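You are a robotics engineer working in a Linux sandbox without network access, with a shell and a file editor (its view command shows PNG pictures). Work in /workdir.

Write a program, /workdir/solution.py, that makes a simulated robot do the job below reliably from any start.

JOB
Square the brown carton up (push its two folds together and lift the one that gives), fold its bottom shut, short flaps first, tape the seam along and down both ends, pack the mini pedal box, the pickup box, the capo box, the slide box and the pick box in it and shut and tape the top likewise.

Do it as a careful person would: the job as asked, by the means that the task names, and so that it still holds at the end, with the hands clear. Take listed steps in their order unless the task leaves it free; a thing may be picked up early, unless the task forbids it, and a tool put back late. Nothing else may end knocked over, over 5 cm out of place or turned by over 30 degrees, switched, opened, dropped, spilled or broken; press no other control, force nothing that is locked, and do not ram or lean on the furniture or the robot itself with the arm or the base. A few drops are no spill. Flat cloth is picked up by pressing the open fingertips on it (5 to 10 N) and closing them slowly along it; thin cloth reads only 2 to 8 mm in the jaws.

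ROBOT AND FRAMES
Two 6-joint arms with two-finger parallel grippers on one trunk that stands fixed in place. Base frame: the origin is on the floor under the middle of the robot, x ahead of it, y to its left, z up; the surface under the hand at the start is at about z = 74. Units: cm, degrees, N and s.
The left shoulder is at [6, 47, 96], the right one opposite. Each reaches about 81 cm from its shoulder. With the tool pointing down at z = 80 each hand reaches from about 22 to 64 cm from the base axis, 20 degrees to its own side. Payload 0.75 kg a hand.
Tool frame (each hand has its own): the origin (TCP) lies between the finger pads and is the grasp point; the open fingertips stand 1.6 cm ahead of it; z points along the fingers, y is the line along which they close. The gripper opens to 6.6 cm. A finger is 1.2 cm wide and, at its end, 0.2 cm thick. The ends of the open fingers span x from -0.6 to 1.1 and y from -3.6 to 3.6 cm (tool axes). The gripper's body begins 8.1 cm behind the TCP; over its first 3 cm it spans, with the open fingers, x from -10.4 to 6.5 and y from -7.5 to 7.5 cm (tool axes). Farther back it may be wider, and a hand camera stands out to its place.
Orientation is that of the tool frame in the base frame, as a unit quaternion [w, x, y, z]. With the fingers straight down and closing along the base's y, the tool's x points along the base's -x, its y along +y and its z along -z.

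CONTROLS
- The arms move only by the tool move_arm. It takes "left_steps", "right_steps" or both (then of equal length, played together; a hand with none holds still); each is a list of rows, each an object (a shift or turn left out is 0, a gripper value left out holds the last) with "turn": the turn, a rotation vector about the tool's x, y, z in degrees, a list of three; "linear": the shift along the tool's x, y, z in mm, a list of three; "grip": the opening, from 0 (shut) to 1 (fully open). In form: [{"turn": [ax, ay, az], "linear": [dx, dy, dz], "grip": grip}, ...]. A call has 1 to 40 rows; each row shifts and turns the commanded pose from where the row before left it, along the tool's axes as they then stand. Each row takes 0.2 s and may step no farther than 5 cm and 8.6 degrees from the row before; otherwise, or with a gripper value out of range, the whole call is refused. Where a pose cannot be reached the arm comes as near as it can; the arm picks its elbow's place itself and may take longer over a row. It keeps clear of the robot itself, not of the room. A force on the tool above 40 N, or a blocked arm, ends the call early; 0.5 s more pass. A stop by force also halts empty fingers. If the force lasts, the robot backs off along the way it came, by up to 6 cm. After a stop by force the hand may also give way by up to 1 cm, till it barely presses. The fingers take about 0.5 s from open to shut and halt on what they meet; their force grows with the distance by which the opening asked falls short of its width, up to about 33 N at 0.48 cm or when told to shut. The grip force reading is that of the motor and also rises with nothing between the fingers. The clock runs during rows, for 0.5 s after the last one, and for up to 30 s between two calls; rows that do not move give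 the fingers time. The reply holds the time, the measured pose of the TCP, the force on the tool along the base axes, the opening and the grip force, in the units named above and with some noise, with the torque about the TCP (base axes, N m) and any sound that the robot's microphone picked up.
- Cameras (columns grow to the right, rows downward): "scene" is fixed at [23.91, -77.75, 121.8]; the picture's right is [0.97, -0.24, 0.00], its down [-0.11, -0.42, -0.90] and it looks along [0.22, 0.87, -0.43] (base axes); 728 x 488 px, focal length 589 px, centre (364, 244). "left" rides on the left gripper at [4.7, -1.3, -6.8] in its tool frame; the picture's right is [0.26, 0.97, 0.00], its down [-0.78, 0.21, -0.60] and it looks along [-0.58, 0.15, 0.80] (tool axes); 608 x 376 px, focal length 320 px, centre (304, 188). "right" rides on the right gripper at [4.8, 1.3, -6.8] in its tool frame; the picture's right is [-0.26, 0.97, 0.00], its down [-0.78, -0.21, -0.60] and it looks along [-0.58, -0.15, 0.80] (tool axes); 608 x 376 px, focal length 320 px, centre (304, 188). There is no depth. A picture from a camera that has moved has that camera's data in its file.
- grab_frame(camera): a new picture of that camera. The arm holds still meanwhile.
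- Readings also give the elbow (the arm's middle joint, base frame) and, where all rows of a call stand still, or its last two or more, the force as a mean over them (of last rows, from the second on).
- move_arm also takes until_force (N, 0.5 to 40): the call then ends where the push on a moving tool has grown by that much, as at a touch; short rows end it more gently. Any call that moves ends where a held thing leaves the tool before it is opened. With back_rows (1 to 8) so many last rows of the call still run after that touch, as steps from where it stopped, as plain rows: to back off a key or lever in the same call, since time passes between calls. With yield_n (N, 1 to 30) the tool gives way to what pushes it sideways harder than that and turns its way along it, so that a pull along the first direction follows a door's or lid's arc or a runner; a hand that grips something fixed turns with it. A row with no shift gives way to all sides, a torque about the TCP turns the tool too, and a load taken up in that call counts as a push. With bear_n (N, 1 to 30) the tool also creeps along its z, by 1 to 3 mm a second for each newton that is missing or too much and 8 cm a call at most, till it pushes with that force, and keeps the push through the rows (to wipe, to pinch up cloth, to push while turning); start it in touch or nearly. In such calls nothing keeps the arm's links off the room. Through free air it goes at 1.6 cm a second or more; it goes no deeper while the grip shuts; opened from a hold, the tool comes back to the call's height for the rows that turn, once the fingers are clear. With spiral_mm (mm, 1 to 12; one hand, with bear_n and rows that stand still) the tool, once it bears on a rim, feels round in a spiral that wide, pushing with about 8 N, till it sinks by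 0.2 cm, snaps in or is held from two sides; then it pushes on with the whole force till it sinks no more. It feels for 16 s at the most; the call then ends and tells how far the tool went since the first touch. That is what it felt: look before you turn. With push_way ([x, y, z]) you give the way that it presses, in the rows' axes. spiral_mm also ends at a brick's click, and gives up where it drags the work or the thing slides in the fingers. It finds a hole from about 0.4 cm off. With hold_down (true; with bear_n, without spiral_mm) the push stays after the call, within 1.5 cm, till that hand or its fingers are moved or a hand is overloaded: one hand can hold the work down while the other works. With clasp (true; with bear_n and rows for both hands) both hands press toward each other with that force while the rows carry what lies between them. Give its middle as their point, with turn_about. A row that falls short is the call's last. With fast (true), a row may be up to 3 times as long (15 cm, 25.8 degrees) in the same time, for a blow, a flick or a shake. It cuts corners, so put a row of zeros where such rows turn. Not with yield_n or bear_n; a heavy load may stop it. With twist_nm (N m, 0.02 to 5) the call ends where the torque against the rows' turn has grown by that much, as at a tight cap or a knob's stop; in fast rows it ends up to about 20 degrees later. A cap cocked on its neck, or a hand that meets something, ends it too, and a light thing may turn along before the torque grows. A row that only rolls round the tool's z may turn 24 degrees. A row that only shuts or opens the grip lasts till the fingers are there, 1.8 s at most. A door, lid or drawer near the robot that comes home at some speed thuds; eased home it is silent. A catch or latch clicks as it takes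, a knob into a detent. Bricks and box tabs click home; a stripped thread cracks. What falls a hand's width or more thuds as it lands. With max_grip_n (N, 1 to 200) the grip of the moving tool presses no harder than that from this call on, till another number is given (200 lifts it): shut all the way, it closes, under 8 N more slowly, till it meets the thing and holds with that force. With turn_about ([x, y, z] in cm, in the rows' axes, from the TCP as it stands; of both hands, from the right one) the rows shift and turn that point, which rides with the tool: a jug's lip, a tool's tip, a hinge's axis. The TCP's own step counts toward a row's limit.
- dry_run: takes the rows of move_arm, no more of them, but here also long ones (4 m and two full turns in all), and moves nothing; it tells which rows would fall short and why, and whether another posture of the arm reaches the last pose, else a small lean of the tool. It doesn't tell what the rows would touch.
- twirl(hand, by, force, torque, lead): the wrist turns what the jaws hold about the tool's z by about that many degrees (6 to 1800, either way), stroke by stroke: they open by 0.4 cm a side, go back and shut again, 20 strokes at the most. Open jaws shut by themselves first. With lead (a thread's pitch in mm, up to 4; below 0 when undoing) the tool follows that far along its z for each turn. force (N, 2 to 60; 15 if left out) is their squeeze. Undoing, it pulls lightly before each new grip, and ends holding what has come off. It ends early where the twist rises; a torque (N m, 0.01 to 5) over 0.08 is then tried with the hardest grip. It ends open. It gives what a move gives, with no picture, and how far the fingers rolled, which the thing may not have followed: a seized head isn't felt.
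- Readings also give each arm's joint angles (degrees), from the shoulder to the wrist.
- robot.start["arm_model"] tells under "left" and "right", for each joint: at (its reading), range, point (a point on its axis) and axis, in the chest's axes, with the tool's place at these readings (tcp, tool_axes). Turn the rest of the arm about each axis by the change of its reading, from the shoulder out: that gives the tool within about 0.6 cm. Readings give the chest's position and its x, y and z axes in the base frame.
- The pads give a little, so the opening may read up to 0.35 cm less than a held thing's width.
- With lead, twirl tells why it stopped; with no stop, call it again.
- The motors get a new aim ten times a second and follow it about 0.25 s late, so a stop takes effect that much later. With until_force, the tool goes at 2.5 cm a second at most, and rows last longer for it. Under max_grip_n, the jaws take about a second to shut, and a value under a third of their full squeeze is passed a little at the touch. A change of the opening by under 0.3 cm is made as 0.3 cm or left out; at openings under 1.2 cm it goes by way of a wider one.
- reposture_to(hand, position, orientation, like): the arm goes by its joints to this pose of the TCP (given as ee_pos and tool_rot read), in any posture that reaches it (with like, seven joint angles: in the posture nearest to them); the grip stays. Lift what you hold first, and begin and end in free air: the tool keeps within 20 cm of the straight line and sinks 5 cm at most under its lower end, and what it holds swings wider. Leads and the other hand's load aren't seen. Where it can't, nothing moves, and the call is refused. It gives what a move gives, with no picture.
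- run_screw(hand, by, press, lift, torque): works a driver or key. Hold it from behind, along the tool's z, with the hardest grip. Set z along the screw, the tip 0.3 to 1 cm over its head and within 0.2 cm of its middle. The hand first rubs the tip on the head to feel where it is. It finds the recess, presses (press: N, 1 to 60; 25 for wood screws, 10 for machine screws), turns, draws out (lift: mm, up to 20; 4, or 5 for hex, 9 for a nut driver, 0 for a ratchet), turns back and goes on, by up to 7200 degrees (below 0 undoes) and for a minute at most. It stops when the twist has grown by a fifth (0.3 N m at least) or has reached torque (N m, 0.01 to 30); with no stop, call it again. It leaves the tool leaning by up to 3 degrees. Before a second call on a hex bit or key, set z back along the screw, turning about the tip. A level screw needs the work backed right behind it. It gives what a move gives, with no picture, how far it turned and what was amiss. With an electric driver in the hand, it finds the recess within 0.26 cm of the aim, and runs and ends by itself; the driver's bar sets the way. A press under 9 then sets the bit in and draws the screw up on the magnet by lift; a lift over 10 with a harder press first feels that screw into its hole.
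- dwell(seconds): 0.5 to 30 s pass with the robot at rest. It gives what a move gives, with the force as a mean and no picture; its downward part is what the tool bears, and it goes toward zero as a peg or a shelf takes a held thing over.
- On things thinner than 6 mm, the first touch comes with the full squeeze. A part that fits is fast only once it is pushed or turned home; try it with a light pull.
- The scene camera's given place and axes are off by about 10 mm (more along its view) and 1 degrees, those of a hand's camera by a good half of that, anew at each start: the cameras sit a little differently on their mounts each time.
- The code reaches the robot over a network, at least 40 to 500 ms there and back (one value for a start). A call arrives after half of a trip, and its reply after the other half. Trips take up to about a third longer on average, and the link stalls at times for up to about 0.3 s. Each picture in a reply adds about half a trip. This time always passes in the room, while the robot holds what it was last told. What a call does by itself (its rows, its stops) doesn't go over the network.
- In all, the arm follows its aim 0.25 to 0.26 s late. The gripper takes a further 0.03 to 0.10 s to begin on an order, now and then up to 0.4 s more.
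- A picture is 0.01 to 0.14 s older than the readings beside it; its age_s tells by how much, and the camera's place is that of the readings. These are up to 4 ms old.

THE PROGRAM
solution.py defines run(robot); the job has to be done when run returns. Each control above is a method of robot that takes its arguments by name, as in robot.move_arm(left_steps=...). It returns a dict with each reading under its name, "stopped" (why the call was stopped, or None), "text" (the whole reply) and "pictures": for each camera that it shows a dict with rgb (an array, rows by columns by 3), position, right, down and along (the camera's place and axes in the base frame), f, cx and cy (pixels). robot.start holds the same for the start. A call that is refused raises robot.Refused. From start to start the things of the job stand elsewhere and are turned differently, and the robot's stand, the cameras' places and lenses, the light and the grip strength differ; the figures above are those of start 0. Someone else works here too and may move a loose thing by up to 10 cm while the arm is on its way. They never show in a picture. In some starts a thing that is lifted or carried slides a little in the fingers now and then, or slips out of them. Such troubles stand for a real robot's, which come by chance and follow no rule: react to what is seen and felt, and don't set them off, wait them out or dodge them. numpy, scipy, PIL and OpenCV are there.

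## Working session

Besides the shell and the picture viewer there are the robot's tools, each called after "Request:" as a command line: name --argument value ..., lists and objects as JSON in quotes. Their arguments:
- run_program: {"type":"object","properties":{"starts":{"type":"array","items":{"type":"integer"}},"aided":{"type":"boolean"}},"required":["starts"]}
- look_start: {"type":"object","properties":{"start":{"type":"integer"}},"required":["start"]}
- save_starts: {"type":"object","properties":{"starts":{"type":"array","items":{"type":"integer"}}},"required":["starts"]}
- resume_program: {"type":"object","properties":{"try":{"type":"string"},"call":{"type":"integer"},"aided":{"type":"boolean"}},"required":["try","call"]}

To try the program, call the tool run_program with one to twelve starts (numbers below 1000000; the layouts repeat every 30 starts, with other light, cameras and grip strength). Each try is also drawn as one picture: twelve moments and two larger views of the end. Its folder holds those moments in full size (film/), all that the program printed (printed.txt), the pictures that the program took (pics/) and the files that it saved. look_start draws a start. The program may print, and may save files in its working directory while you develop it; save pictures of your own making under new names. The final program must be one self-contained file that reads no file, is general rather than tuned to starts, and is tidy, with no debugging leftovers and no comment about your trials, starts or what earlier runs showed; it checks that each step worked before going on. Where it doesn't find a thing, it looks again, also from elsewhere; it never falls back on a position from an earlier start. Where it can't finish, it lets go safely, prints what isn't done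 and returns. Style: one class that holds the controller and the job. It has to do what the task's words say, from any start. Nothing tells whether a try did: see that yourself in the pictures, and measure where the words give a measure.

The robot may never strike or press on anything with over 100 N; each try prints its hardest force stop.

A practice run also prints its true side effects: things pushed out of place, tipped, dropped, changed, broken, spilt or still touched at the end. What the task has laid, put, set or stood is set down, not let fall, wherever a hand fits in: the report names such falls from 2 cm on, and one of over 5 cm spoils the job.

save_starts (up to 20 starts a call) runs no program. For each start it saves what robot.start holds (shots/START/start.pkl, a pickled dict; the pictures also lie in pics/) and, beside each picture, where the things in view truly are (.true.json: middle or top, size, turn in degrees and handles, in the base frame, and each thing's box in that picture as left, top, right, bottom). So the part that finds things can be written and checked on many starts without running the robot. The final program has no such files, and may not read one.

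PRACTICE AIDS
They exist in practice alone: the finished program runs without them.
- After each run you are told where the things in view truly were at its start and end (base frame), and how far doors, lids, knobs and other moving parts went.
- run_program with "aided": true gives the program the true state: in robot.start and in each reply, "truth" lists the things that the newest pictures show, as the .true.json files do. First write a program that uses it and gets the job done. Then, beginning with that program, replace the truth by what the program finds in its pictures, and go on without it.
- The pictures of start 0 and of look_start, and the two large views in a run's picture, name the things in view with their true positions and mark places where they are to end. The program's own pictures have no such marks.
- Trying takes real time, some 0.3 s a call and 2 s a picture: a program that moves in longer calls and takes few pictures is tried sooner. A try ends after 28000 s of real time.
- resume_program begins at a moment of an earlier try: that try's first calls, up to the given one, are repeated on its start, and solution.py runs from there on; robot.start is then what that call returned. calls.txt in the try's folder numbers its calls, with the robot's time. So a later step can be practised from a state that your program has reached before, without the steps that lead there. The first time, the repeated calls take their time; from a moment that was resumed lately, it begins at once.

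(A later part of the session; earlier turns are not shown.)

```bash
cd /workdir; ls; ls src dev tmp runs | head -150
```

```text
__pycache__
dev
last.sh
mk.sh
pics
runs
shots
solution.py
src
start0
tmp
dev:
ba.py
base.py
cal0.py
dev2.py
e1.py
e10.py
e11.py
e12.py
e13.py
e14.py
e15.py
e16.py
e17.py
e18.py
e19.py
e2.py
e20.py
e21.py
e22.py
e23.py
e24.py
e25.py
e26.py
e27.py
e28.py
e3.py
e4.py
e5.py
e6.py
e7.py
e8.py
e9.py
h.py
kin.py
s1.py

runs:
003_start20
004_start0
005_start0
006_start0
007_start0
008_start0
009_start0
010_start0
011_start0
012_start0
013_start0
014_start0
015_start0
016_start0
017_start0
018_start0
019_start0
020_start0
021_start0
022_start0
023_start0
024_start0
025_start0
026_start0
027_start0
028_start0
029_start0
030_start0
031_start0
032_start0
033_start0
034_start0
035_start0
036_start0
037_start0
038_start0
039_start0
040_start0
041_start0
041_start10
041_start18
041_start20

src:
a_geom.py
d_control.py

tmp:
a1.py
a2.py
a3.py
a4.py
a5.py
a6.py
crop.py
des.py
g1.py
g2.py
k1.py
lay.py
lib.py
mock.py
rect.py
s.png
sheet.py
t.py
v.py
```

```bash
cd /workdir; cat src/a_geom.py src/d_control.py dev/s1.py
```

```text
"""Squares a flat carton, tapes its bottom, packs five boxes in it and tapes it shut.

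Units are cm, N and s. Angles are in degrees, except for joint angles. A pose is a
pair (position, rotation matrix) in the base frame.
"""
import itertools
import re
from types import SimpleNamespace

import cv2
import numpy as np
from scipy.optimize import minimize
from scipy.spatial.transform import Rotation

HANDS = ('left', 'right')
TABLE = 74.0


# ---------------------------------------------------------------- geometry

def vec(*values):
    return np.array(values, float)


UP = vec(0, 0, 1)


def unit(v):
    return v / np.linalg.norm(v, axis=-1, keepdims=True)


def sin(degrees):
    return np.sin(np.radians(degrees))


def cos(degrees):
    return np.cos(np.radians(degrees))


def wrap(degrees, period=360):
    return (degrees + period / 2) % period - period / 2


def heading(degrees):
    return vec(cos(degrees), sin(degrees), 0)


def bearing(v):
    return np.degrees(np.arctan2(v[1], v[0]))


def spin(rotation_vector):
    return Rotation.from_rotvec(rotation_vector).as_matrix()


def unspin(matrix):
    return Rotation.from_matrix(matrix).as_rotvec()


def about(axis, degrees):
    return spin(axis * np.radians(degrees))


def rot_y(radians):
    c, s = np.cos(radians), np.sin(radians)
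    return np.array([[c, 0, s], [0, 1, 0], [-s, 0, c]])


def rot_z(radians):
    c, s = np.cos(radians), np.sin(radians)
    return np.array([[c, -s, 0], [s, c, 0], [0, 0, 1]])


def yawed(degrees):
    return rot_z(np.radians(degrees))


def axes(z, x):
    """The rotation with this z axis and its x axis as near to x as can be."""
    z = unit(z)
    x = unit(x - z * (x @ z))
    return np.column_stack([x, np.cross(z, x), z])


def leaning(toward, lean, roll=0):
    """A tool that points down, its tips `lean` ahead along the bearing `toward`.

    With no roll the jaws close across that bearing and the camera is on the low side.
    """
    return yawed(toward) @ rot_y(np.radians(180 - lean)) @ yawed(roll)


def shifted(pose, shift):
    return pose[0] + shift, pose[1]


def backed(pose, distance):
    return pose[0] - pose[1][:, 2] * distance, pose[1]


def between(a, b, share):
    return a[0] + (b[0] - a[0]) * share, a[1] @ spin(unspin(a[1].T @ b[1]) * share)


# ---------------------------------------------------------------- the arms

SHOULDER = {'left': vec(6, 47, 96), 'right': vec(6, -47, 96)}
JOINT_SIGN = {'left': vec(-1, 1, 1, -1, 1, -1), 'right': np.ones(6)}
UPPER_ARM, FOREARM, HAND = vec(5.95, 0, 30), 30.0, 19.97
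# The wrist is kept bent one way, so that no move runs through its singular posture.
JOINT_LOW = np.radians([-174, -103, 3, -174, 6, -174.5])
JOINT_HIGH = np.radians([174, 69, 177, 174, 125, 174.5])
# How far each joint trails its aim through friction, and how far it sags.
FRICTION = np.radians([0.12, 0.85, 0.45, 0.15, 0.35, 0.3])
SAG = np.radians([0, 0.2, 0.3, 0, 0, 0])


def arm_points(hand, q):
    """Elbow, wrist and tool rotation at these joint angles."""
    base = rot_z(q[0])
    forearm = base @ rot_y(q[1] + q[2])
    elbow = SHOULDER[hand] + base @ rot_y(q[1]) @ UPPER_ARM
    return elbow, elbow + forearm[:, 2] * FOREARM, forearm @ rot_z(q[3]) @ rot_y(q[4]) @ rot_z(q[5])


def forward(hand, q):
    _, wrist, rotation = arm_points(hand, q)
    return wrist + rotation[:, 2] * HAND, rotation


def inverse(hand, pose):
    """Joint angles for a pose of the tool, or None where the wrist is too far out."""
    position, rotation = pose
    x, y, z = position - rotation[:, 2] * HAND - SHOULDER[hand]
    out, upper = np.hypot(x, y), np.linalg.norm(UPPER_ARM)
    bend = (out * out + z * z - upper * upper - FOREARM * FOREARM) / (2 * upper * FOREARM)
    if abs(bend) > 1:
        return None
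    bend, crank = np.arccos(bend), np.arctan2(UPPER_ARM[0], UPPER_ARM[2])
    base = np.arctan2(y, x)
    lift = np.arctan2(out, z) - np.arctan2(FOREARM * np.sin(bend), upper + FOREARM * np.cos(bend)) - crank
    m = (rot_z(base) @ rot_y(lift + bend + crank)).T @ rotation
    return vec(base, lift, bend + crank, np.arctan2(m[1, 2], m[0, 2]),
               np.arccos(np.clip(m[2, 2], -1, 1)), np.arctan2(m[2, 1], -m[2, 0]))


def within_limits(q):
    return q is not None and (q > JOINT_LOW).all() and (q < JOINT_HIGH).all()


def read_pose(hand, reading):
    w, x, y, z = reading[hand + '_tool_rot']
    return vec(*reading[hand + '_ee_pos']), Rotation.from_quat([x, y, z, w]).as_matrix()


def read_joints(hand, reading):
    return np.radians(vec(*reading[hand + '_joint angles'])[[0, 1, 3, 4, 5, 6]]) * JOINT_SIGN[hand]


def camera_pose(picture):
    u, _, vt = np.linalg.svd(np.column_stack([picture['right'], picture['down'], picture['along']]))
    return vec(*picture['position']), u @ vt


# Joint angles (left, right) from which the hand cameras survey the table.
SURVEY = [((-28, -10, 91, -2, 97, -13), (52, 6, 77, 5, 98, 37)),
          ((20, -14, 132, -45, 74, 97), (68, 4, 116, -48, 35, 10)),
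          ((-25, -38, 145, -86, 33, -56), (17, 9, 95, 68, 54, 62)),
          ((7, 44, 78, -60, 106, -24), (47, 40, 48, 5, 90, -59)),
          ((-36, 40, 59, -40, 82, 18), (-11, 34, 77, 48, 102, -46)),
          ((-41, 28, 62, -21, 73, -2), (-53, 2, 155, 66, 95, 2)),
          ((-73, 46, 54, 56, 102, 15), (-23, -46, 145, 48, 69, -117)),
          ((-58, 18, 60, -6, 100, -27), (13, -21, 102, -2, 103, -1))]


class CartonPacker:
    """The controller of the two arms, and the job."""

    def __init__(self, robot):
        self.robot = robot
        self.reading = robot.start
        self.offset = {hand: np.zeros(6) for hand in HANDS}
        self.stated_mount = {}
        for hand in HANDS:
            position, rotation = read_pose(hand, robot.start)
            eye, view = camera_pose(robot.start['pictures'][hand])
            self.stated_mount[hand] = rotation.T @ (eye - position), rotation.T @ view
        self.mount = dict(self.stated_mount)
        self.command = {hand: read_pose(hand, robot.start) for hand in HANDS}
        self.aim = {hand: self.joints(hand) for hand in HANDS}
        self.drive = {hand: np.zeros(6) for hand in HANDS}
        self.opening = {hand: 6.6 for hand in HANDS}
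        self.load = {hand: None for hand in HANDS}

    # ------------------------------------------------------------ the controller

    def joints(self, hand):
        """The true joint angles, from the last reading."""
        coarse = read_joints(hand, self.reading)
        fine = inverse(hand, read_pose(hand, self.reading))
        good = fine is not None and np.abs(fine - coarse).max() < 0.005
        return (fine if good else coarse) + self.offset[hand]

    def pose(self, hand):
        return forward(hand, self.joints(hand))

    def aimed(self, hand):
        return forward(hand, self.aim[hand])

    def width(self, hand):
        return self.reading[hand + '_grip_width']

    def command_for(self, hand, q, drive):
        """The pose to command so that the soft joints come to rest at q."""
        return forward(hand, q - self.offset[hand] + drive * FRICTION - SAG)

    def rows(self, hand, track):
        """Rows of move_arm along joint angles, each with the state that it leads to."""
        (position, rotation), q, drive = self.command[hand], self.aim[hand], self.drive[hand]
        for goal in track:
            drive = np.clip(drive + (goal - q) / np.radians(0.15), -1, 1)
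            q = goal
            to_position, to_rotation = self.command_for(hand, q, drive)
            shift, turn = rotation.T @ (to_position - position), unspin(rotation.T @ to_rotation)
            shift *= min(1, 4.95 / (np.linalg.norm(shift) + 1e-9))
            turn *= min(1, np.radians(8.5) / (np.linalg.norm(turn) + 1e-9))
            position, rotation = position + rotation @ shift, rotation @ spin(turn)
            row = {'linear': (shift * 10).tolist(), 'turn': np.degrees(turn).tolist()}
            yield row, ((position, rotation), q, drive)

    def play(self, tracks, openings=None, rest=0, free=False, **options):
        """Runs joint tracks of equal length. Returns why the arms stopped early, if they did.

        After a move through free air the commanded pose is reckoned anew from the readings.
        """
        openings = dict(openings or {})
        count = max([len(track) for track in tracks.values()], default=0)
        tracks = {hand: list(tracks.get(hand, [self.aim[hand]] * count)) for hand in {*tracks, *openings}}
        for hand, track in tracks.items():
            track += [track[-1] if track else self.aim[hand]] * rest
        self.opening.update(openings)
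        done, count = 0, count + rest
        while done < count:
            steps = {hand: list(self.rows(hand, track[done:done + 40])) for hand, track in tracks.items()}
            for hand, opening in openings.items():
                steps[hand][0][0]['grip'] = min(1.0, opening / 6.6)
            openings = {}
            self.reading = self.robot.move_arm(
                **{hand + '_steps': [row for row, _ in rows] for hand, rows in steps.items()}, **options)
            stop, played = self.reading['stopped'], min(40, count - done)
            if stop:
                row = re.search(r'row (\d+)', stop)
                played = min(played, int(row.group(1))) if row else played
            for hand, rows in steps.items():
                self.command[hand], self.aim[hand], self.drive[hand] = rows[played - 1][1]
            done += played
            if stop:
                self.command = {hand: read_pose(hand, self.reading) for hand in HANDS}
                if 'left the tool' in stop and not any(self.load[hand] for hand in tracks if hand in stop):
                    count += done == count
                    for track in tracks.values():
                        track.append(track[-1])
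                    continue
            elif 'out of reach' in self.reading['text']:
                stop = 'a hand fell short of its aim'
                self.command.update({hand: read_pose(hand, self.reading) for hand in tracks})
            if stop:
                for hand in tracks:
                    self.aim[hand], self.drive[hand] = self.joints(hand), np.zeros(6)
                return stop
        if free:
            for hand in tracks:
                self.command[hand] = self.command_for(hand, self.joints(hand), self.drive[hand])
        return None

    def joint_track(self, goals, step=3.2, turn=7.0):
        """Tracks that take the joints evenly to their goals, in rows that are short enough."""
        shares = np.linspace(0, 1, 9)[:, None]
        count = 1
        for hand, goal in goals.items():
            poses = [forward(hand, q) for q in self.aim[hand] + (goal - self.aim[hand]) * shares]
            for (p, r), (p_next, r_next) in zip(poses, poses[1:]):
                size = max(np.linalg.norm(p_next - p) / step, np.degrees(np.linalg.norm(unspin(r.T @ r_next))) / turn)
                count = max(count, int(np.ceil(8 * size)))
        shares = np.arange(1, count + 1)[:, None] / count
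        return {hand: self.aim[hand] + (goal - self.aim[hand]) * shares for hand, goal in goals.items()}

    def picture(self, hand):
        """A new picture of a hand's camera, with the camera's true pose."""
        shot = self.robot.grab_frame(camera=hand)['pictures'][hand]
        eye, view = camera_pose(shot)
        rotation = view @ self.stated_mount[hand][1].T
        q = inverse(hand, (eye - rotation @ self.stated_mount[hand][0], rotation))
        coarse = read_joints(hand, self.reading)
        q = q if q is not None and np.abs(q - coarse).max() < 0.02 else coarse
        shot = SimpleNamespace(hand=hand, rgb=shot['rgb'], focal=shot['f'], centre=vec(shot['cx'], shot['cy']),
                               read_joints=q, opening=self.width(hand))
        self.place_camera(shot)
        return shot

    def place_camera(self, shot):
        position, rotation = shot.tool = forward(shot.hand, shot.read_joints + self.offset[shot.hand])
        eye, view = self.mount[shot.hand]
        shot.eye, shot.view = position + rotation @ eye, rotation @ view

import pickle, time
def run(robot):
    t0 = time.time(); log = []
    class Spy:
        start = robot.start
        def move_arm(s, **k): return robot.move_arm(**k)
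        def grab_frame(s, **k):
            o = robot.grab_frame(**k); log.append(o.get('truth')); s.keys = list(o); return o
    j = CartonPacker(Spy()); shots = []
    for pair in SURVEY:
        stop = j.play(j.joint_track(dict(zip(HANDS, np.radians(pair)))), rest=1, free=True)
        if stop: print(stop)
        shots += [j.picture(h) for h in HANDS]
    pickle.dump({'shots': shots, 'truth': log, 'mount': j.stated_mount, 'start': robot.start}, open('survey.pkl', 'wb'))
    print(round(t0 % 10000), round(time.time() % 10000), j.robot.keys)
```

```bash
cd /workdir; cat dev/h.py; cat dev/ba.py
```

```text
UP = V(0,0,1)
def tipped(p, R): return (np.array(p,float) - R @ V(0.25,0,1.6), R)
def lean(dirn, deg):
    a = np.radians(deg); z = unit(dirn)*np.sin(a) - UP*np.cos(a)
    return framex(z, -unit(dirn)*np.cos(a) - UP*np.sin(a))
def show(d, cam='scene'): d.pic(cam); d.st()
def gun_of(d):
    t = d.truth['red tape gun']; return t['centre'], t['yaw'], t['tilt'], t.get('handles')
ROLLER = V(14,-5.05,0)
def grip_in_gun(x=-5.5, phi=25, z=-0.2):
    a = np.radians(phi)
    return V(x,-1.6,z), framex(V(np.sin(a),0,-np.cos(a)), V(-np.cos(a),0,-np.sin(a)))
def gun_frame(t, elev):
    """t: travel direction; elev: handle's angle above the travel direction"""
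    a = np.radians(elev); gx = -(unit(t)*np.cos(a) + UP*np.sin(a)); gz = np.cross(UP, unit(t))
    return np.c_[gx, np.cross(gz, gx), gz]
def hand_for(roller, G, grip): return (roller + G @ (grip[0] - ROLLER), G @ grip[1])
def inhand(d):
    """grip (p,R of the tool in the gun frame) from truth, assuming the closing axis is the gun's y"""
    t = d.truth['red tape gun']; c = np.array(t['centre']); hd = np.array(t['handles'][0]); p, R = d.at('right')
    w = R.T @ (c - hd)      # gun (9.4,1.6,0) in tool axes
    gy = V(0, np.sign(w[1]), 0); gx = unit(V(w[0], 0, w[2])); G = R @ np.c_[gx, gy, np.cross(gx, gy)]
    g = (G.T @ (p - c), G.T @ R)
    print('   inhand', g[0].round(1), 'phi', np.degrees(np.arctan2(g[1][0,2], -g[1][2,2])).round(1), 'wy', w[1].round(1), 'roller', (c + G @ ROLLER).round(1))
    return g
def extra(d):
    print('   ', [(k, {a: b for a, b in t.items() if a not in ('name', 'box')}) for k, t in d.truth.items() if 'tape' in k and 'gun' not in k])
def carton(d):
    """centre of the tube, u (front wall's length), v (toward the top flaps), w (along the end walls), from truth"""
    T = d.truth; now = {t['name'].replace('brown carton ', ''): t for t in d.last_truth}
    v = -unit(np.mean([now[k + ' wall']['axis'] for k in ('left', 'right', 'back') if k + ' wall' in now], 0))
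    u = unit(np.mean([np.array(now[k]['axis']) * s for k, s in (('front bottom flap', -1), ('front top flap', 1), ('back bottom flap', 1), ('back top flap', -1)) if k in now], 0))
    n = np.cross(u, v); k = [k for k in ('right wall', 'left wall') if k in now][0]; a = np.radians(now[k]['now']); w = u*np.cos(a) + n*np.sin(a)
    c = np.array(now[k]['centre']) + u * (10.8 if k == 'left wall' else -10.8)
    return c, u, v, w
def clasp_hands(c, M, gap, tau=(32, 32), th=90, off=1.5, psi=45):
    """M=[u, f, up] at the start of a quarter turn; the side toward -f comes up"""
    u, f, n = M.T; a = np.radians(th); w = u*np.cos(a) + n*np.sin(a); e = u*np.sin(a) - n*np.cos(a); out = {}
    m = w*np.cos(np.radians(psi)) - f*np.sin(np.radians(psi))
    for h, t in zip(HANDS, np.radians(tau)):
        s = SIDE[h]; z = -s*e*np.cos(t) - m*np.sin(t); R = framex(z, -m)
        out[h] = (c + w*off + s*u*11 + s*e*(.38 + gap) - R @ V(.25 - .6*np.tanh(t*8), 0, 1.6), R)
    return out
def branch(h, poses):
    best = None
    for flip in (False, True):
        a = ik(h, *poses[0])
        if a is None: raise RuntimeError(f'unreachable {h} start')
        if flip: a = a + V(0, 0, 0, np.pi, -2 * a[4], np.pi); a[[3, 5]] = (a[[3, 5]] + np.pi) % (2 * np.pi) - np.pi
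        m = 9
        for p, R in poses:
            a = ik(h, p, R, a)
            if a is None: raise RuntimeError(f'unreachable {h} {p}')
            m = min(m, (a - LIM[:, 0]).min(), (LIM[:, 1] - a).min())
        m = min(m, 0.3) - 0.01 * flip
        if best is None or m > best[0]: best = (m, flip)
    return best[1]
def quarter(d, c, M, th, W, yaw, sq=-1.):
    u = M[:,0]; dy = np.radians(yaw) - np.arctan2(u[1], u[0]); t0 = V(32 - (90-th)*.7, 32 + (90-th)*.7)
    def at(f): return clasp_hands(c + UP*4*(1-f) + (W + UP*2 - c)*f + UP*3*np.sin(np.pi*f), Rz(dy*f) @ expm(-u*np.pi/2*f) @ M, sq, t0*(1-f), th + (90-th)*min(1, 2*f))
    way = [at(f) for f in np.linspace(0,1,17)]; H = clasp_hands(c + UP*12, M, 7, t0, th)
    d.jgo(**H, flip={h: branch(h, [H[h]] + [x[h] for x in way]) for h in HANDS}, lgrip=1, rgrip=1)
    d.go(**clasp_hands(c, M, 2, t0, th), step=1.5, quiet=True); d.go(**clasp_hands(c, M, sq, t0, th), step=.7); show(d)
    d.go(**way[0], step=1, quiet=True)
    d.go(**{h: [x[h] for x in way[1:]] for h in HANDS}); show(d)
    Me = Rz(dy) @ expm(-u*np.pi/2) @ M
    d.go(**clasp_hands(W, Me, sq, (0,0)), step=.7); show(d)
    d.go(**clasp_hands(W, Me, 4, (0,0)), step=1, quiet=True); show(d); print(carton(d))
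def cradle(O, u, th, lam, g, press=0.):
    t, l = np.radians(th), np.radians(lam)
    K = O + u*(11 + 16*np.cos(t)) + UP*(.35 + 16*np.sin(t) - press); e = u*np.cos(t) + UP*np.sin(t); n = u*np.sin(t) - UP*np.cos(t)
    z = -u*np.sin(l) - UP*np.cos(l); y = -u*np.cos(l) + UP*np.sin(l)
    drop = g*np.sin(l) - .38
    if lam < 90 - th: tip = K + n*.38 + z*(drop - .38*np.cos(t))/np.cos(l)
    else: tip = K + n*.38 - e*(drop - .38*np.cos(t))/np.sin(t)
    return tipped(tip + y*g/2, frame(z, y))
def stop_pose(O, u, s, z, ln):
    RL = lean(u, ln); low = RL @ V(.85, 0, 1.6); fr = RL @ V(-.35, 0, 1.6)
    return O + u*(s - fr@u) + UP*(z - low[2]), RL
def hinge(d, name):
    """middle of a flap's hinge, direction of the open flap, inward direction"""
    t = d.truth[name + ' flap']; ax = unit(t['axis']); P = np.array(t['pivot']); r = np.array(t['centre']) - P; r = unit(r - ax*(r@ax))
    o = expm(-ax*np.radians(t['now'])) @ r
    return P, o, np.cross(ax, o)
def flap_tip(P, o, n, ang, r):
    a = np.radians(ang); return P + (o*np.cos(a) + n*np.sin(a))*r - (n*np.cos(a) - o*np.sin(a))*.4
def standing(d, end='bottom'):
    """centre at the short hinges' height, u (toward the right wall), from truth"""
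    L, R = hinge(d, 'left ' + end)[0], hinge(d, 'right ' + end)[0]; u = R - L; u[2] = 0
    return (L + R)/2, unit(u)
def az(deg): return V(np.cos(np.radians(deg)), np.sin(np.radians(deg)), 0)
def qs(d, H): print({h: None if (a := ik(h, *H[h])) is None else np.degrees(a).round().astype(int).tolist() for h in H})
def pick_gun(d):
    G = Rz(np.radians(-13)); O = V(43.3,-41.7,76.9); g = grip_in_gun(); p, R = O + G@g[0], G@g[1]
    d.jgo(right=(p + UP*22 - G[:,0]*3, R), rgrip=.7, flip={'right': False}, quiet=True); d.go(right=(p - R[:,2]*6, R), sync=True, quiet=True)
    d.go(right=(p, R), step=1.5, quiet=True); d.go(rgrip=0, hold=4, quiet=True); d.go(right=(p+UP*15, R), step=1.5, sync=True, quiet=True)
GRIP = grip_in_gun(-5.1, 40.5, .3); GRIP = (V(-5.1,-2.1,.3), GRIP[1])
def words(d): print('   ', [(k, {a: b for a, b in t.items() if a not in ('name', 'box')}) for k, t in d.truth.items() if 'tape' in k and 'gun' not in k])
def roller(d):
    t = d.truth['red tape gun']; cc = np.array(t['centre']); hd = np.array(t['handles'][0]); p, R = d.at('right'); w = R.T @ (cc - hd)
    gy = V(0, np.sign(w[1]), 0); gx = unit(V(w[0], 0, w[2])); return cc + R @ np.c_[gx, gy, np.cross(gx, gy)] @ ROLLER
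def standing(d, end='bottom'):
    """centre at the upper short hinges' height, u (toward the right wall), from truth"""
    now = {t['name'].replace('brown carton ', ''): t for t in d.last_truth}
    ax = [np.array(now[k]['axis']) * s for k, s in (('front bottom flap', -1), ('front top flap', 1), ('back bottom flap', 1), ('back top flap', -1)) if k in now]
    u = np.mean(ax, 0); u[2] = 0; u = unit(u)
    c = np.mean([np.array(now[k]['centre']) + u*s for k, s in (('left wall', 11.15), ('right wall', -11.15)) if k in now], 0)
    return c + UP*4.7, u
import sys; sys.path.insert(0,'/workdir/dev')
from base import *
from scipy.optimize import least_squares
from scipy.sparse import lil_matrix
def camR(p): 
    u,_,vt=np.linalg.svd(np.c_[p['right'],p['down'],p['along']]); return u@vt
def build(E):
    masks={}
    for h in HANDS:
        ims=[e['pic']['rgb'].max(2) for e in E if e['cam']==h]
        if ims: masks[h]=cv2.erode((np.percentile(ims,90,axis=0)>75).astype(np.uint8),np.ones((9,9)))
    sift=cv2.SIFT_create(1500,contrastThreshold=0.015)
    F=[]
    for e in E:
        g=cv2.cvtColor(e['pic']['rgb'],cv2.COLOR_RGB2GRAY)
        k,dsc=sift.detectAndCompute(g,masks[e['cam']]); dsc=np.sqrt(dsc/dsc.sum(1,keepdims=True))
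        uv=np.array([x.pt for x in k])+0.5-0.25; p=e['pic']
        F.append((uv,dsc,np.c_[(uv-[p['cx'],p['cy']])/p['f'],np.ones(len(uv))]))
    par={}
    def find(a):
        while par.setdefault(a,a)!=a: a=par[a]
        return a
    for i in range(len(E)):
        for j in range(i):
            S=F[i][1]@F[j][1].T; D=np.sqrt(np.maximum(2-2*S,0)); o=np.argsort(D,1)[:,:2]; r=np.arange(len(D))
            ok=(D[r,o[:,0]]<0.75*D[r,o[:,1]])&(D.argmin(0)[o[:,0]]==r)
            a=r[ok]; b=o[ok,0]
            if len(a)<15: continue
            ra=F[i][2][a]@camR(E[i]['pic']).T; rb=F[j][2][b]@camR(E[j]['pic']).T; t=unit(E[i]['pic']['position']-E[j]['pic']['position'])
            n=np.cross(t,ra); n/=np.linalg.norm(n,axis=1,keepdims=True)
            ok=np.abs((n*rb).sum(1))/np.linalg.norm(rb,axis=1)<0.15; a=a[ok]; b=b[ok]
            if len(a)<15: continue
            Em,m=cv2.findEssentialMat(F[i][2][a,:2],F[j][2][b,:2],np.eye(3),cv2.RANSAC,0.999,1.0/320)
            if m is None or m.sum()<15: continue
            for x,y in zip(a[m[:,0]>0],b[m[:,0]>0]): par[find((i,x))]=find((j,y))
    T={}
    for k in list(par): T.setdefault(find(k),[]).append(k)
    T=[t for t in T.values() if len(t)>=3 and len({i for i,_ in t})==len(t)]
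    ci=np.array([i for t in T for i,_ in t]); pi=np.array([k for k,t in enumerate(T) for _ in t]); xy=np.array([F[i][2][x,:2] for t in T for i,x in t])
    return ci,pi,xy
def tri(C,R,ci,pi,xy):
    d=np.einsum('nij,nj->ni',R[ci],np.c_[xy,np.ones(len(xy))]); d/=np.linalg.norm(d,axis=1,keepdims=True)
    M=np.eye(3)-d[:,:,None]*d[:,None,:]; n=pi.max()+1
    A=np.zeros((n,3,3)); b=np.zeros((n,3)); np.add.at(A,pi,M); np.add.at(b,pi,np.einsum('nij,nj->ni',M,C[ci]))
    return np.linalg.solve(A+1e-9*np.eye(3),b[...,None])[...,0]
def solve(E,ci,pi,xy,iters=30):
    C0=np.array([e['pic']['position'] for e in E]); R0=np.array([camR(e['pic']) for e in E]); C=C0.copy(); R=R0.copy()
    X=tri(C,R,ci,pi,xy); n=len(E); m=len(X)
    for it in range(iters):
        Y=np.einsum('nji,nj->ni',R[ci],X[pi]-C[ci]); z=np.maximum(Y[:,2],3)
        r=(Y[:,:2]/z[:,None]-xy)*320; e=np.linalg.norm(r,axis=1); sc=max(0.6,20*0.7**it)
        w=1/(1+(e/sc)**2)*(Y[:,2]>3)/sc**2
        P=np.zeros((len(r),2,3)); P[:,0,0]=P[:,1,1]=320/z; P[:,:,2]=-320*Y[:,:2]/z[:,None]**2
        JX=P@R[ci].transpose(0,2,1); D=X[pi]-C[ci]
        K=np.zeros((len(r),3,3)); K[:,0,1]=-D[:,2];K[:,0,2]=D[:,1];K[:,1,0]=D[:,2];K[:,1,2]=-D[:,0];K[:,2,0]=-D[:,1];K[:,2,1]=D[:,0]
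        JC=np.concatenate([-JX,JX@K],2)
        U=np.zeros((n,6,6)); Vv=np.zeros((m,3,3)); gc=np.zeros((n,6)); gx=np.zeros((m,3)); W=np.zeros((m,n,6,3))
        np.add.at(U,ci,w[:,None,None]*JC.transpose(0,2,1)@JC); np.add.at(Vv,pi,w[:,None,None]*JX.transpose(0,2,1)@JX)
        np.add.at(gc,ci,w[:,None]*np.einsum('nij,ni->nj',JC,r)); np.add.at(gx,pi,w[:,None]*np.einsum('nij,ni->nj',JX,r))
        W[pi,ci]=w[:,None,None]*JC.transpose(0,2,1)@JX; W=W.reshape(m,6*n,3)
        pw=np.r_[[1/1.**2]*3,[1/0.1**2]*3]; pr=np.c_[C-C0,logm(R@R0.transpose(0,2,1))]
        U+=np.diag(pw); gc+=pr*pw; Vi=np.linalg.inv(Vv+1e-3*np.eye(3))
        WV=W@Vi; H=-WV.transpose(1,0,2).reshape(6*n,-1)@W.transpose(1,0,2).reshape(6*n,-1).T
        for i in range(n): H[6*i:6*i+6,6*i:6*i+6]+=U[i]
        dc=-np.linalg.solve(H,gc.ravel()-np.einsum('mij,mj->i',WV,gx))
        X=X-np.einsum('mij,mj->mi',Vi,gx+np.einsum('mij,i->mj',W,dc)); dc=dc.reshape(n,6)
        C=C+dc[:,:3]; R=expm(dc[:,3:])@R
    print('median err',np.median(e),'n',len(e),'inl',(e<1.5).mean())
    return C,R,X,e
if __name__=='__main__':
    L=pickle.load(open(sys.argv[1]+'/log.pkl','rb')); E=[e for e in L if e['kind']=='pic' and e['cam']!='scene']
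    ci,pi,xy=build(E); C,R,X,er=solve(E,ci,pi,xy)
    pickle.dump((ci,pi,xy,C,R,X,er),open(sys.argv[1]+'/ba.pkl','wb'))
    for i,e in enumerate(E):
        h=e['cam']; p,Rt=pose(h,e['r']); R0=camR(e['pic']); dR=R[i]@R0.T
        tcp=C[i]+dR@(p-e['pic']['position'])
        print(h[0],((ci==i)&(er<1.5)).sum(),np.degrees(angles(h,e['r'])).round().astype(int),'dC',C[i]-e['pic']['position'],'dtcp',tcp-p,'rot base',np.degrees(logm(dR)),'tool',Rt.T@np.degrees(logm(dR)))
```

```bash
cd /workdir; cat dev/e12.py dev/e14.py; echo ------; cat dev/e28.py
```

```text
def exp(d):
    def walls(): d.pic('scene'); T = d.truth; return T['brown carton']['tilt'], T['right wall']['now'], T['brown carton']['centre']
    d.pic('scene'); c = d.truth['brown carton']; G = Rz(np.radians(c['yaw'])); u, v = G[:,0], G[:,1]; O = V(*c['centre'][:2], 74) - v*1
    def L(s, z, ln):
        RL = lean(u, ln); low = RL @ V(.85, 0, 1.6); fr = RL @ V(-.35, 0, 1.6)
        return O + u*(s - fr@u) + UP*(z - low[2]), RL
    g = 3.5
    def Rr(s, z, lam):
        l = np.radians(lam); R = frame(-u*np.sin(l) - UP*np.cos(l), -u*np.cos(l) + UP*np.sin(l)); return O + u*s + UP*z - R @ V(.25, -g/2, 1.6), R
    def rep(t):
        e = [(d.at(h)[0] - d.want(h)[0]) @ u for h in HANDS]
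        print('  ', t, np.round(e, 1), 'z', (d.at('right')[0] - d.want('right')[0])[2].round(2), 'F', [round(np.array(d.r[h + '_wrist_force']) @ u) for h in HANDS], d.r['right_wrist_force'][2], walls())
    d.jgo(left=L(-11.8, 8, 22), right=Rr(27.8, 8, 8.5), lgrip=.7, rgrip=g/6.6, quiet=True)
    d.go(left=L(-11.8, -.2, 22), right=Rr(27.8, -.1, 8.5), step=1.5, quiet=True); rep('down')
    d.go(left=L(-10.8, -.2, 22), right=Rr(26.0, -.1, 8.5), step=.5, quiet=True); rep('squeeze')
    d.go(right=Rr(25.6, 2.5, 8.5), step=.5, quiet=True); rep('lift')
    for ll in (28, 34, 40):
        d.go(left=L(-10.8, -.2, ll), ang=3, quiet=True); rep(ll)
    d.go(right=Rr(24.6, 2.5, 8.5), step=.5, quiet=True); rep('more')
    for ll in (34, 28, 22):
        d.go(left=L(-10.8, -.2, ll), ang=3, quiet=True); rep(ll)
def exp(d):
    def walls(): d.pic('scene'); T = d.truth; return T['brown carton']['tilt'], T['right wall']['now'], T['brown carton']['centre'], T['brown carton']['yaw']
    G = Rz(np.radians(-97)); u, v = G[:,0], G[:,1]; O = V(44.2,-2.6, 74); g = 5.5
    lam = lambda th: np.interp(th, [20,50,90,135], [32,40,42,24]); pr = lambda th: np.interp(th, [20,70,80,110,135], [0,0,.5,.5,.3])
    p, R = cradle(O, u, 20, 32, g)
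    d.jgo(left=stop_pose(O, u, -12, 8, 38), right=(p - R[:,2]*9, R), rgrip=g/6.6, quiet=True)
    d.go(left=stop_pose(O, u, -11.2, 0, 38), right=(p, R), step=1.5); print(walls())
    def to(a0, a1, k=1):
        d.go(right=[cradle(O, u, b, lam(b), g, pr(b)*k) for b in np.linspace(a0,a1,int(abs(a1-a0)/4)+2)[1:]], step=1.5); print(walls())
    to(20,55); to(55,81)
    d.rel(dl=-u*3+UP*.5, quiet=True, step=1); print(walls()); d.rel(dl=-u*3+UP*8, quiet=True); d.rel(dl=-u*10+UP*6, quiet=True); print(walls())
    to(81,115); to(115,138); to(138,80,0)
    d.rel(dr=u*3+UP*3, quiet=True, step=1); d.rel(dr=u*4+UP*4, quiet=True); print(walls())
    c, u, v, w = carton(d); u = unit(V(u[0],u[1],0)); M = np.c_[u, np.cross(UP, u), UP]
    if d.truth['right wall']['now'] > 60: quarter(d, c + (w@u)*1.5*u, M, V(39,-10,74+13.1), -60)
------
def stand(d):
    c, u = standing(d); return c, u*np.sign(u @ az(-40))
def shorts(d, end='bottom'):
    c, u = stand(d); f = np.cross(UP, u)
    def at(a, out=0, up=0):
        r = np.interp(a, [60,120,150], [6,4.5,3.2]); lam = np.radians(np.interp(a, [90, 140], [24, 3]))
        RR = expm(u*np.radians(8)) @ frame(-u*np.sin(lam) - UP*np.cos(lam), -u); RL = lean(u, np.interp(a, [90, 140], [38, 17]))
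        return {h: tipped(flap_tip(c - n*10.6, UP, n, a, r) - n*out + UP*up, R) for h, n, R in (('left', u, RL), ('right', -u, RR))}
    d.jgo(**at(0, out=5, up=7), lgrip=0, rgrip=0, flip={'left': False, 'right': False}, quiet=True); d.go(**at(0, out=3), sync=True, quiet=True)
    def to(a0, a1):
        W = [at(a) for a in np.linspace(a0,a1,int(abs(a1-a0)/10)+2)]
        d.go(**{h: [w[h] for w in W] for h in HANDS}, step=1, quiet=a1<a0); show(d)
    to(0,170); d.call('dwell', seconds=10); to(170,60)
    d.rel(dl=UP*8-u*6, dr=UP*8+u*6, sync=True, quiet=True)
def longs(d):
    show(d); c, u = stand(d); f = np.cross(UP, u); c = c + UP*.4 - u*2
    RL = lean(az(-55), 50); RR = lean(az(90), 30) @ Rz(np.pi)
    def at(a, r=6.5, out=0, up=0):
        return {h: tipped(flap_tip(c - n*7.8, UP, n, a, r) - n*out + UP*up, R) for h, n, R in (('left', -f, RL), ('right', f, RR))}
    d.jgo(**at(0, out=2, up=5), flip={'left': False, 'right': False}, quiet=True); d.go(**at(0, out=2), sync=True, quiet=True)
    def to(a0, a1):
        W = [at(a) for a in np.linspace(a0,a1,int(abs(a1-a0)/10)+2)]
        d.go(**{h: [w[h] for w in W] for h in HANDS}, step=1, quiet=a1<a0); show(d)
    to(0,105); d.call('dwell', seconds=10); to(105,15)
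    d.rel(dl=UP*4, dr=UP*6-f*6+u*12, sync=True, quiet=True)
    c, u = stand(d); f = np.cross(UP, u); c = c + UP*.4 - u*4; RL = lean(u, 45)
    d.go(left=tipped(c + UP*8.5, RL), lgrip=.9, sync=True, quiet=True)
    d.go(left=tipped(c + UP*4, RL), step=1, quiet=True)
    d.go(left=tipped(c + UP*.5, RL), lgrip=.45, step=.7, quiet=True)
    d.go(left=tipped(c - UP*2.5, RL), step=.7); show(d)
def exp(d):
    G = Rz(np.radians(-99)); u, v = G[:,0], G[:,1]
    def hand(H, al, yaw=0, depth=2.5, psi=30):
        Q = Rz(np.radians(yaw)) @ expm(-u*np.radians(al))
        return H - Q @ v*depth, Q @ Rz(np.radians(psi)) @ framex(v, u)
    H0 = d.want('right')[0] + v*2.5; Y = -220; G2 = Rz(np.radians(Y))
    He = V(38,-13,74+18.1) + G2 @ V(2.5, 7.8, 0)
    def at(f):
        y = -3*(1-f) + (Y+96)*max(0, (f-.3)/.7); return hand(H0 + (He + UP*5 - H0)*f + UP*6*np.sin(np.pi*f), 93*min(1, f/.7), y)
    d.go(right=[at(f) for f in np.linspace(0,1,17)[1:]], step=1.5, sync=True)
    d.go(right=hand(He - UP*.2, 90, Y+96), step=1)
    d.go(rgrip=.9, hold=3, quiet=True); d.rel(dr=-d.want('right')[1][:,2]*9, sync=True, quiet=True); show(d); print(stand(d))
    shorts(d); longs(d); print(stand(d))
```

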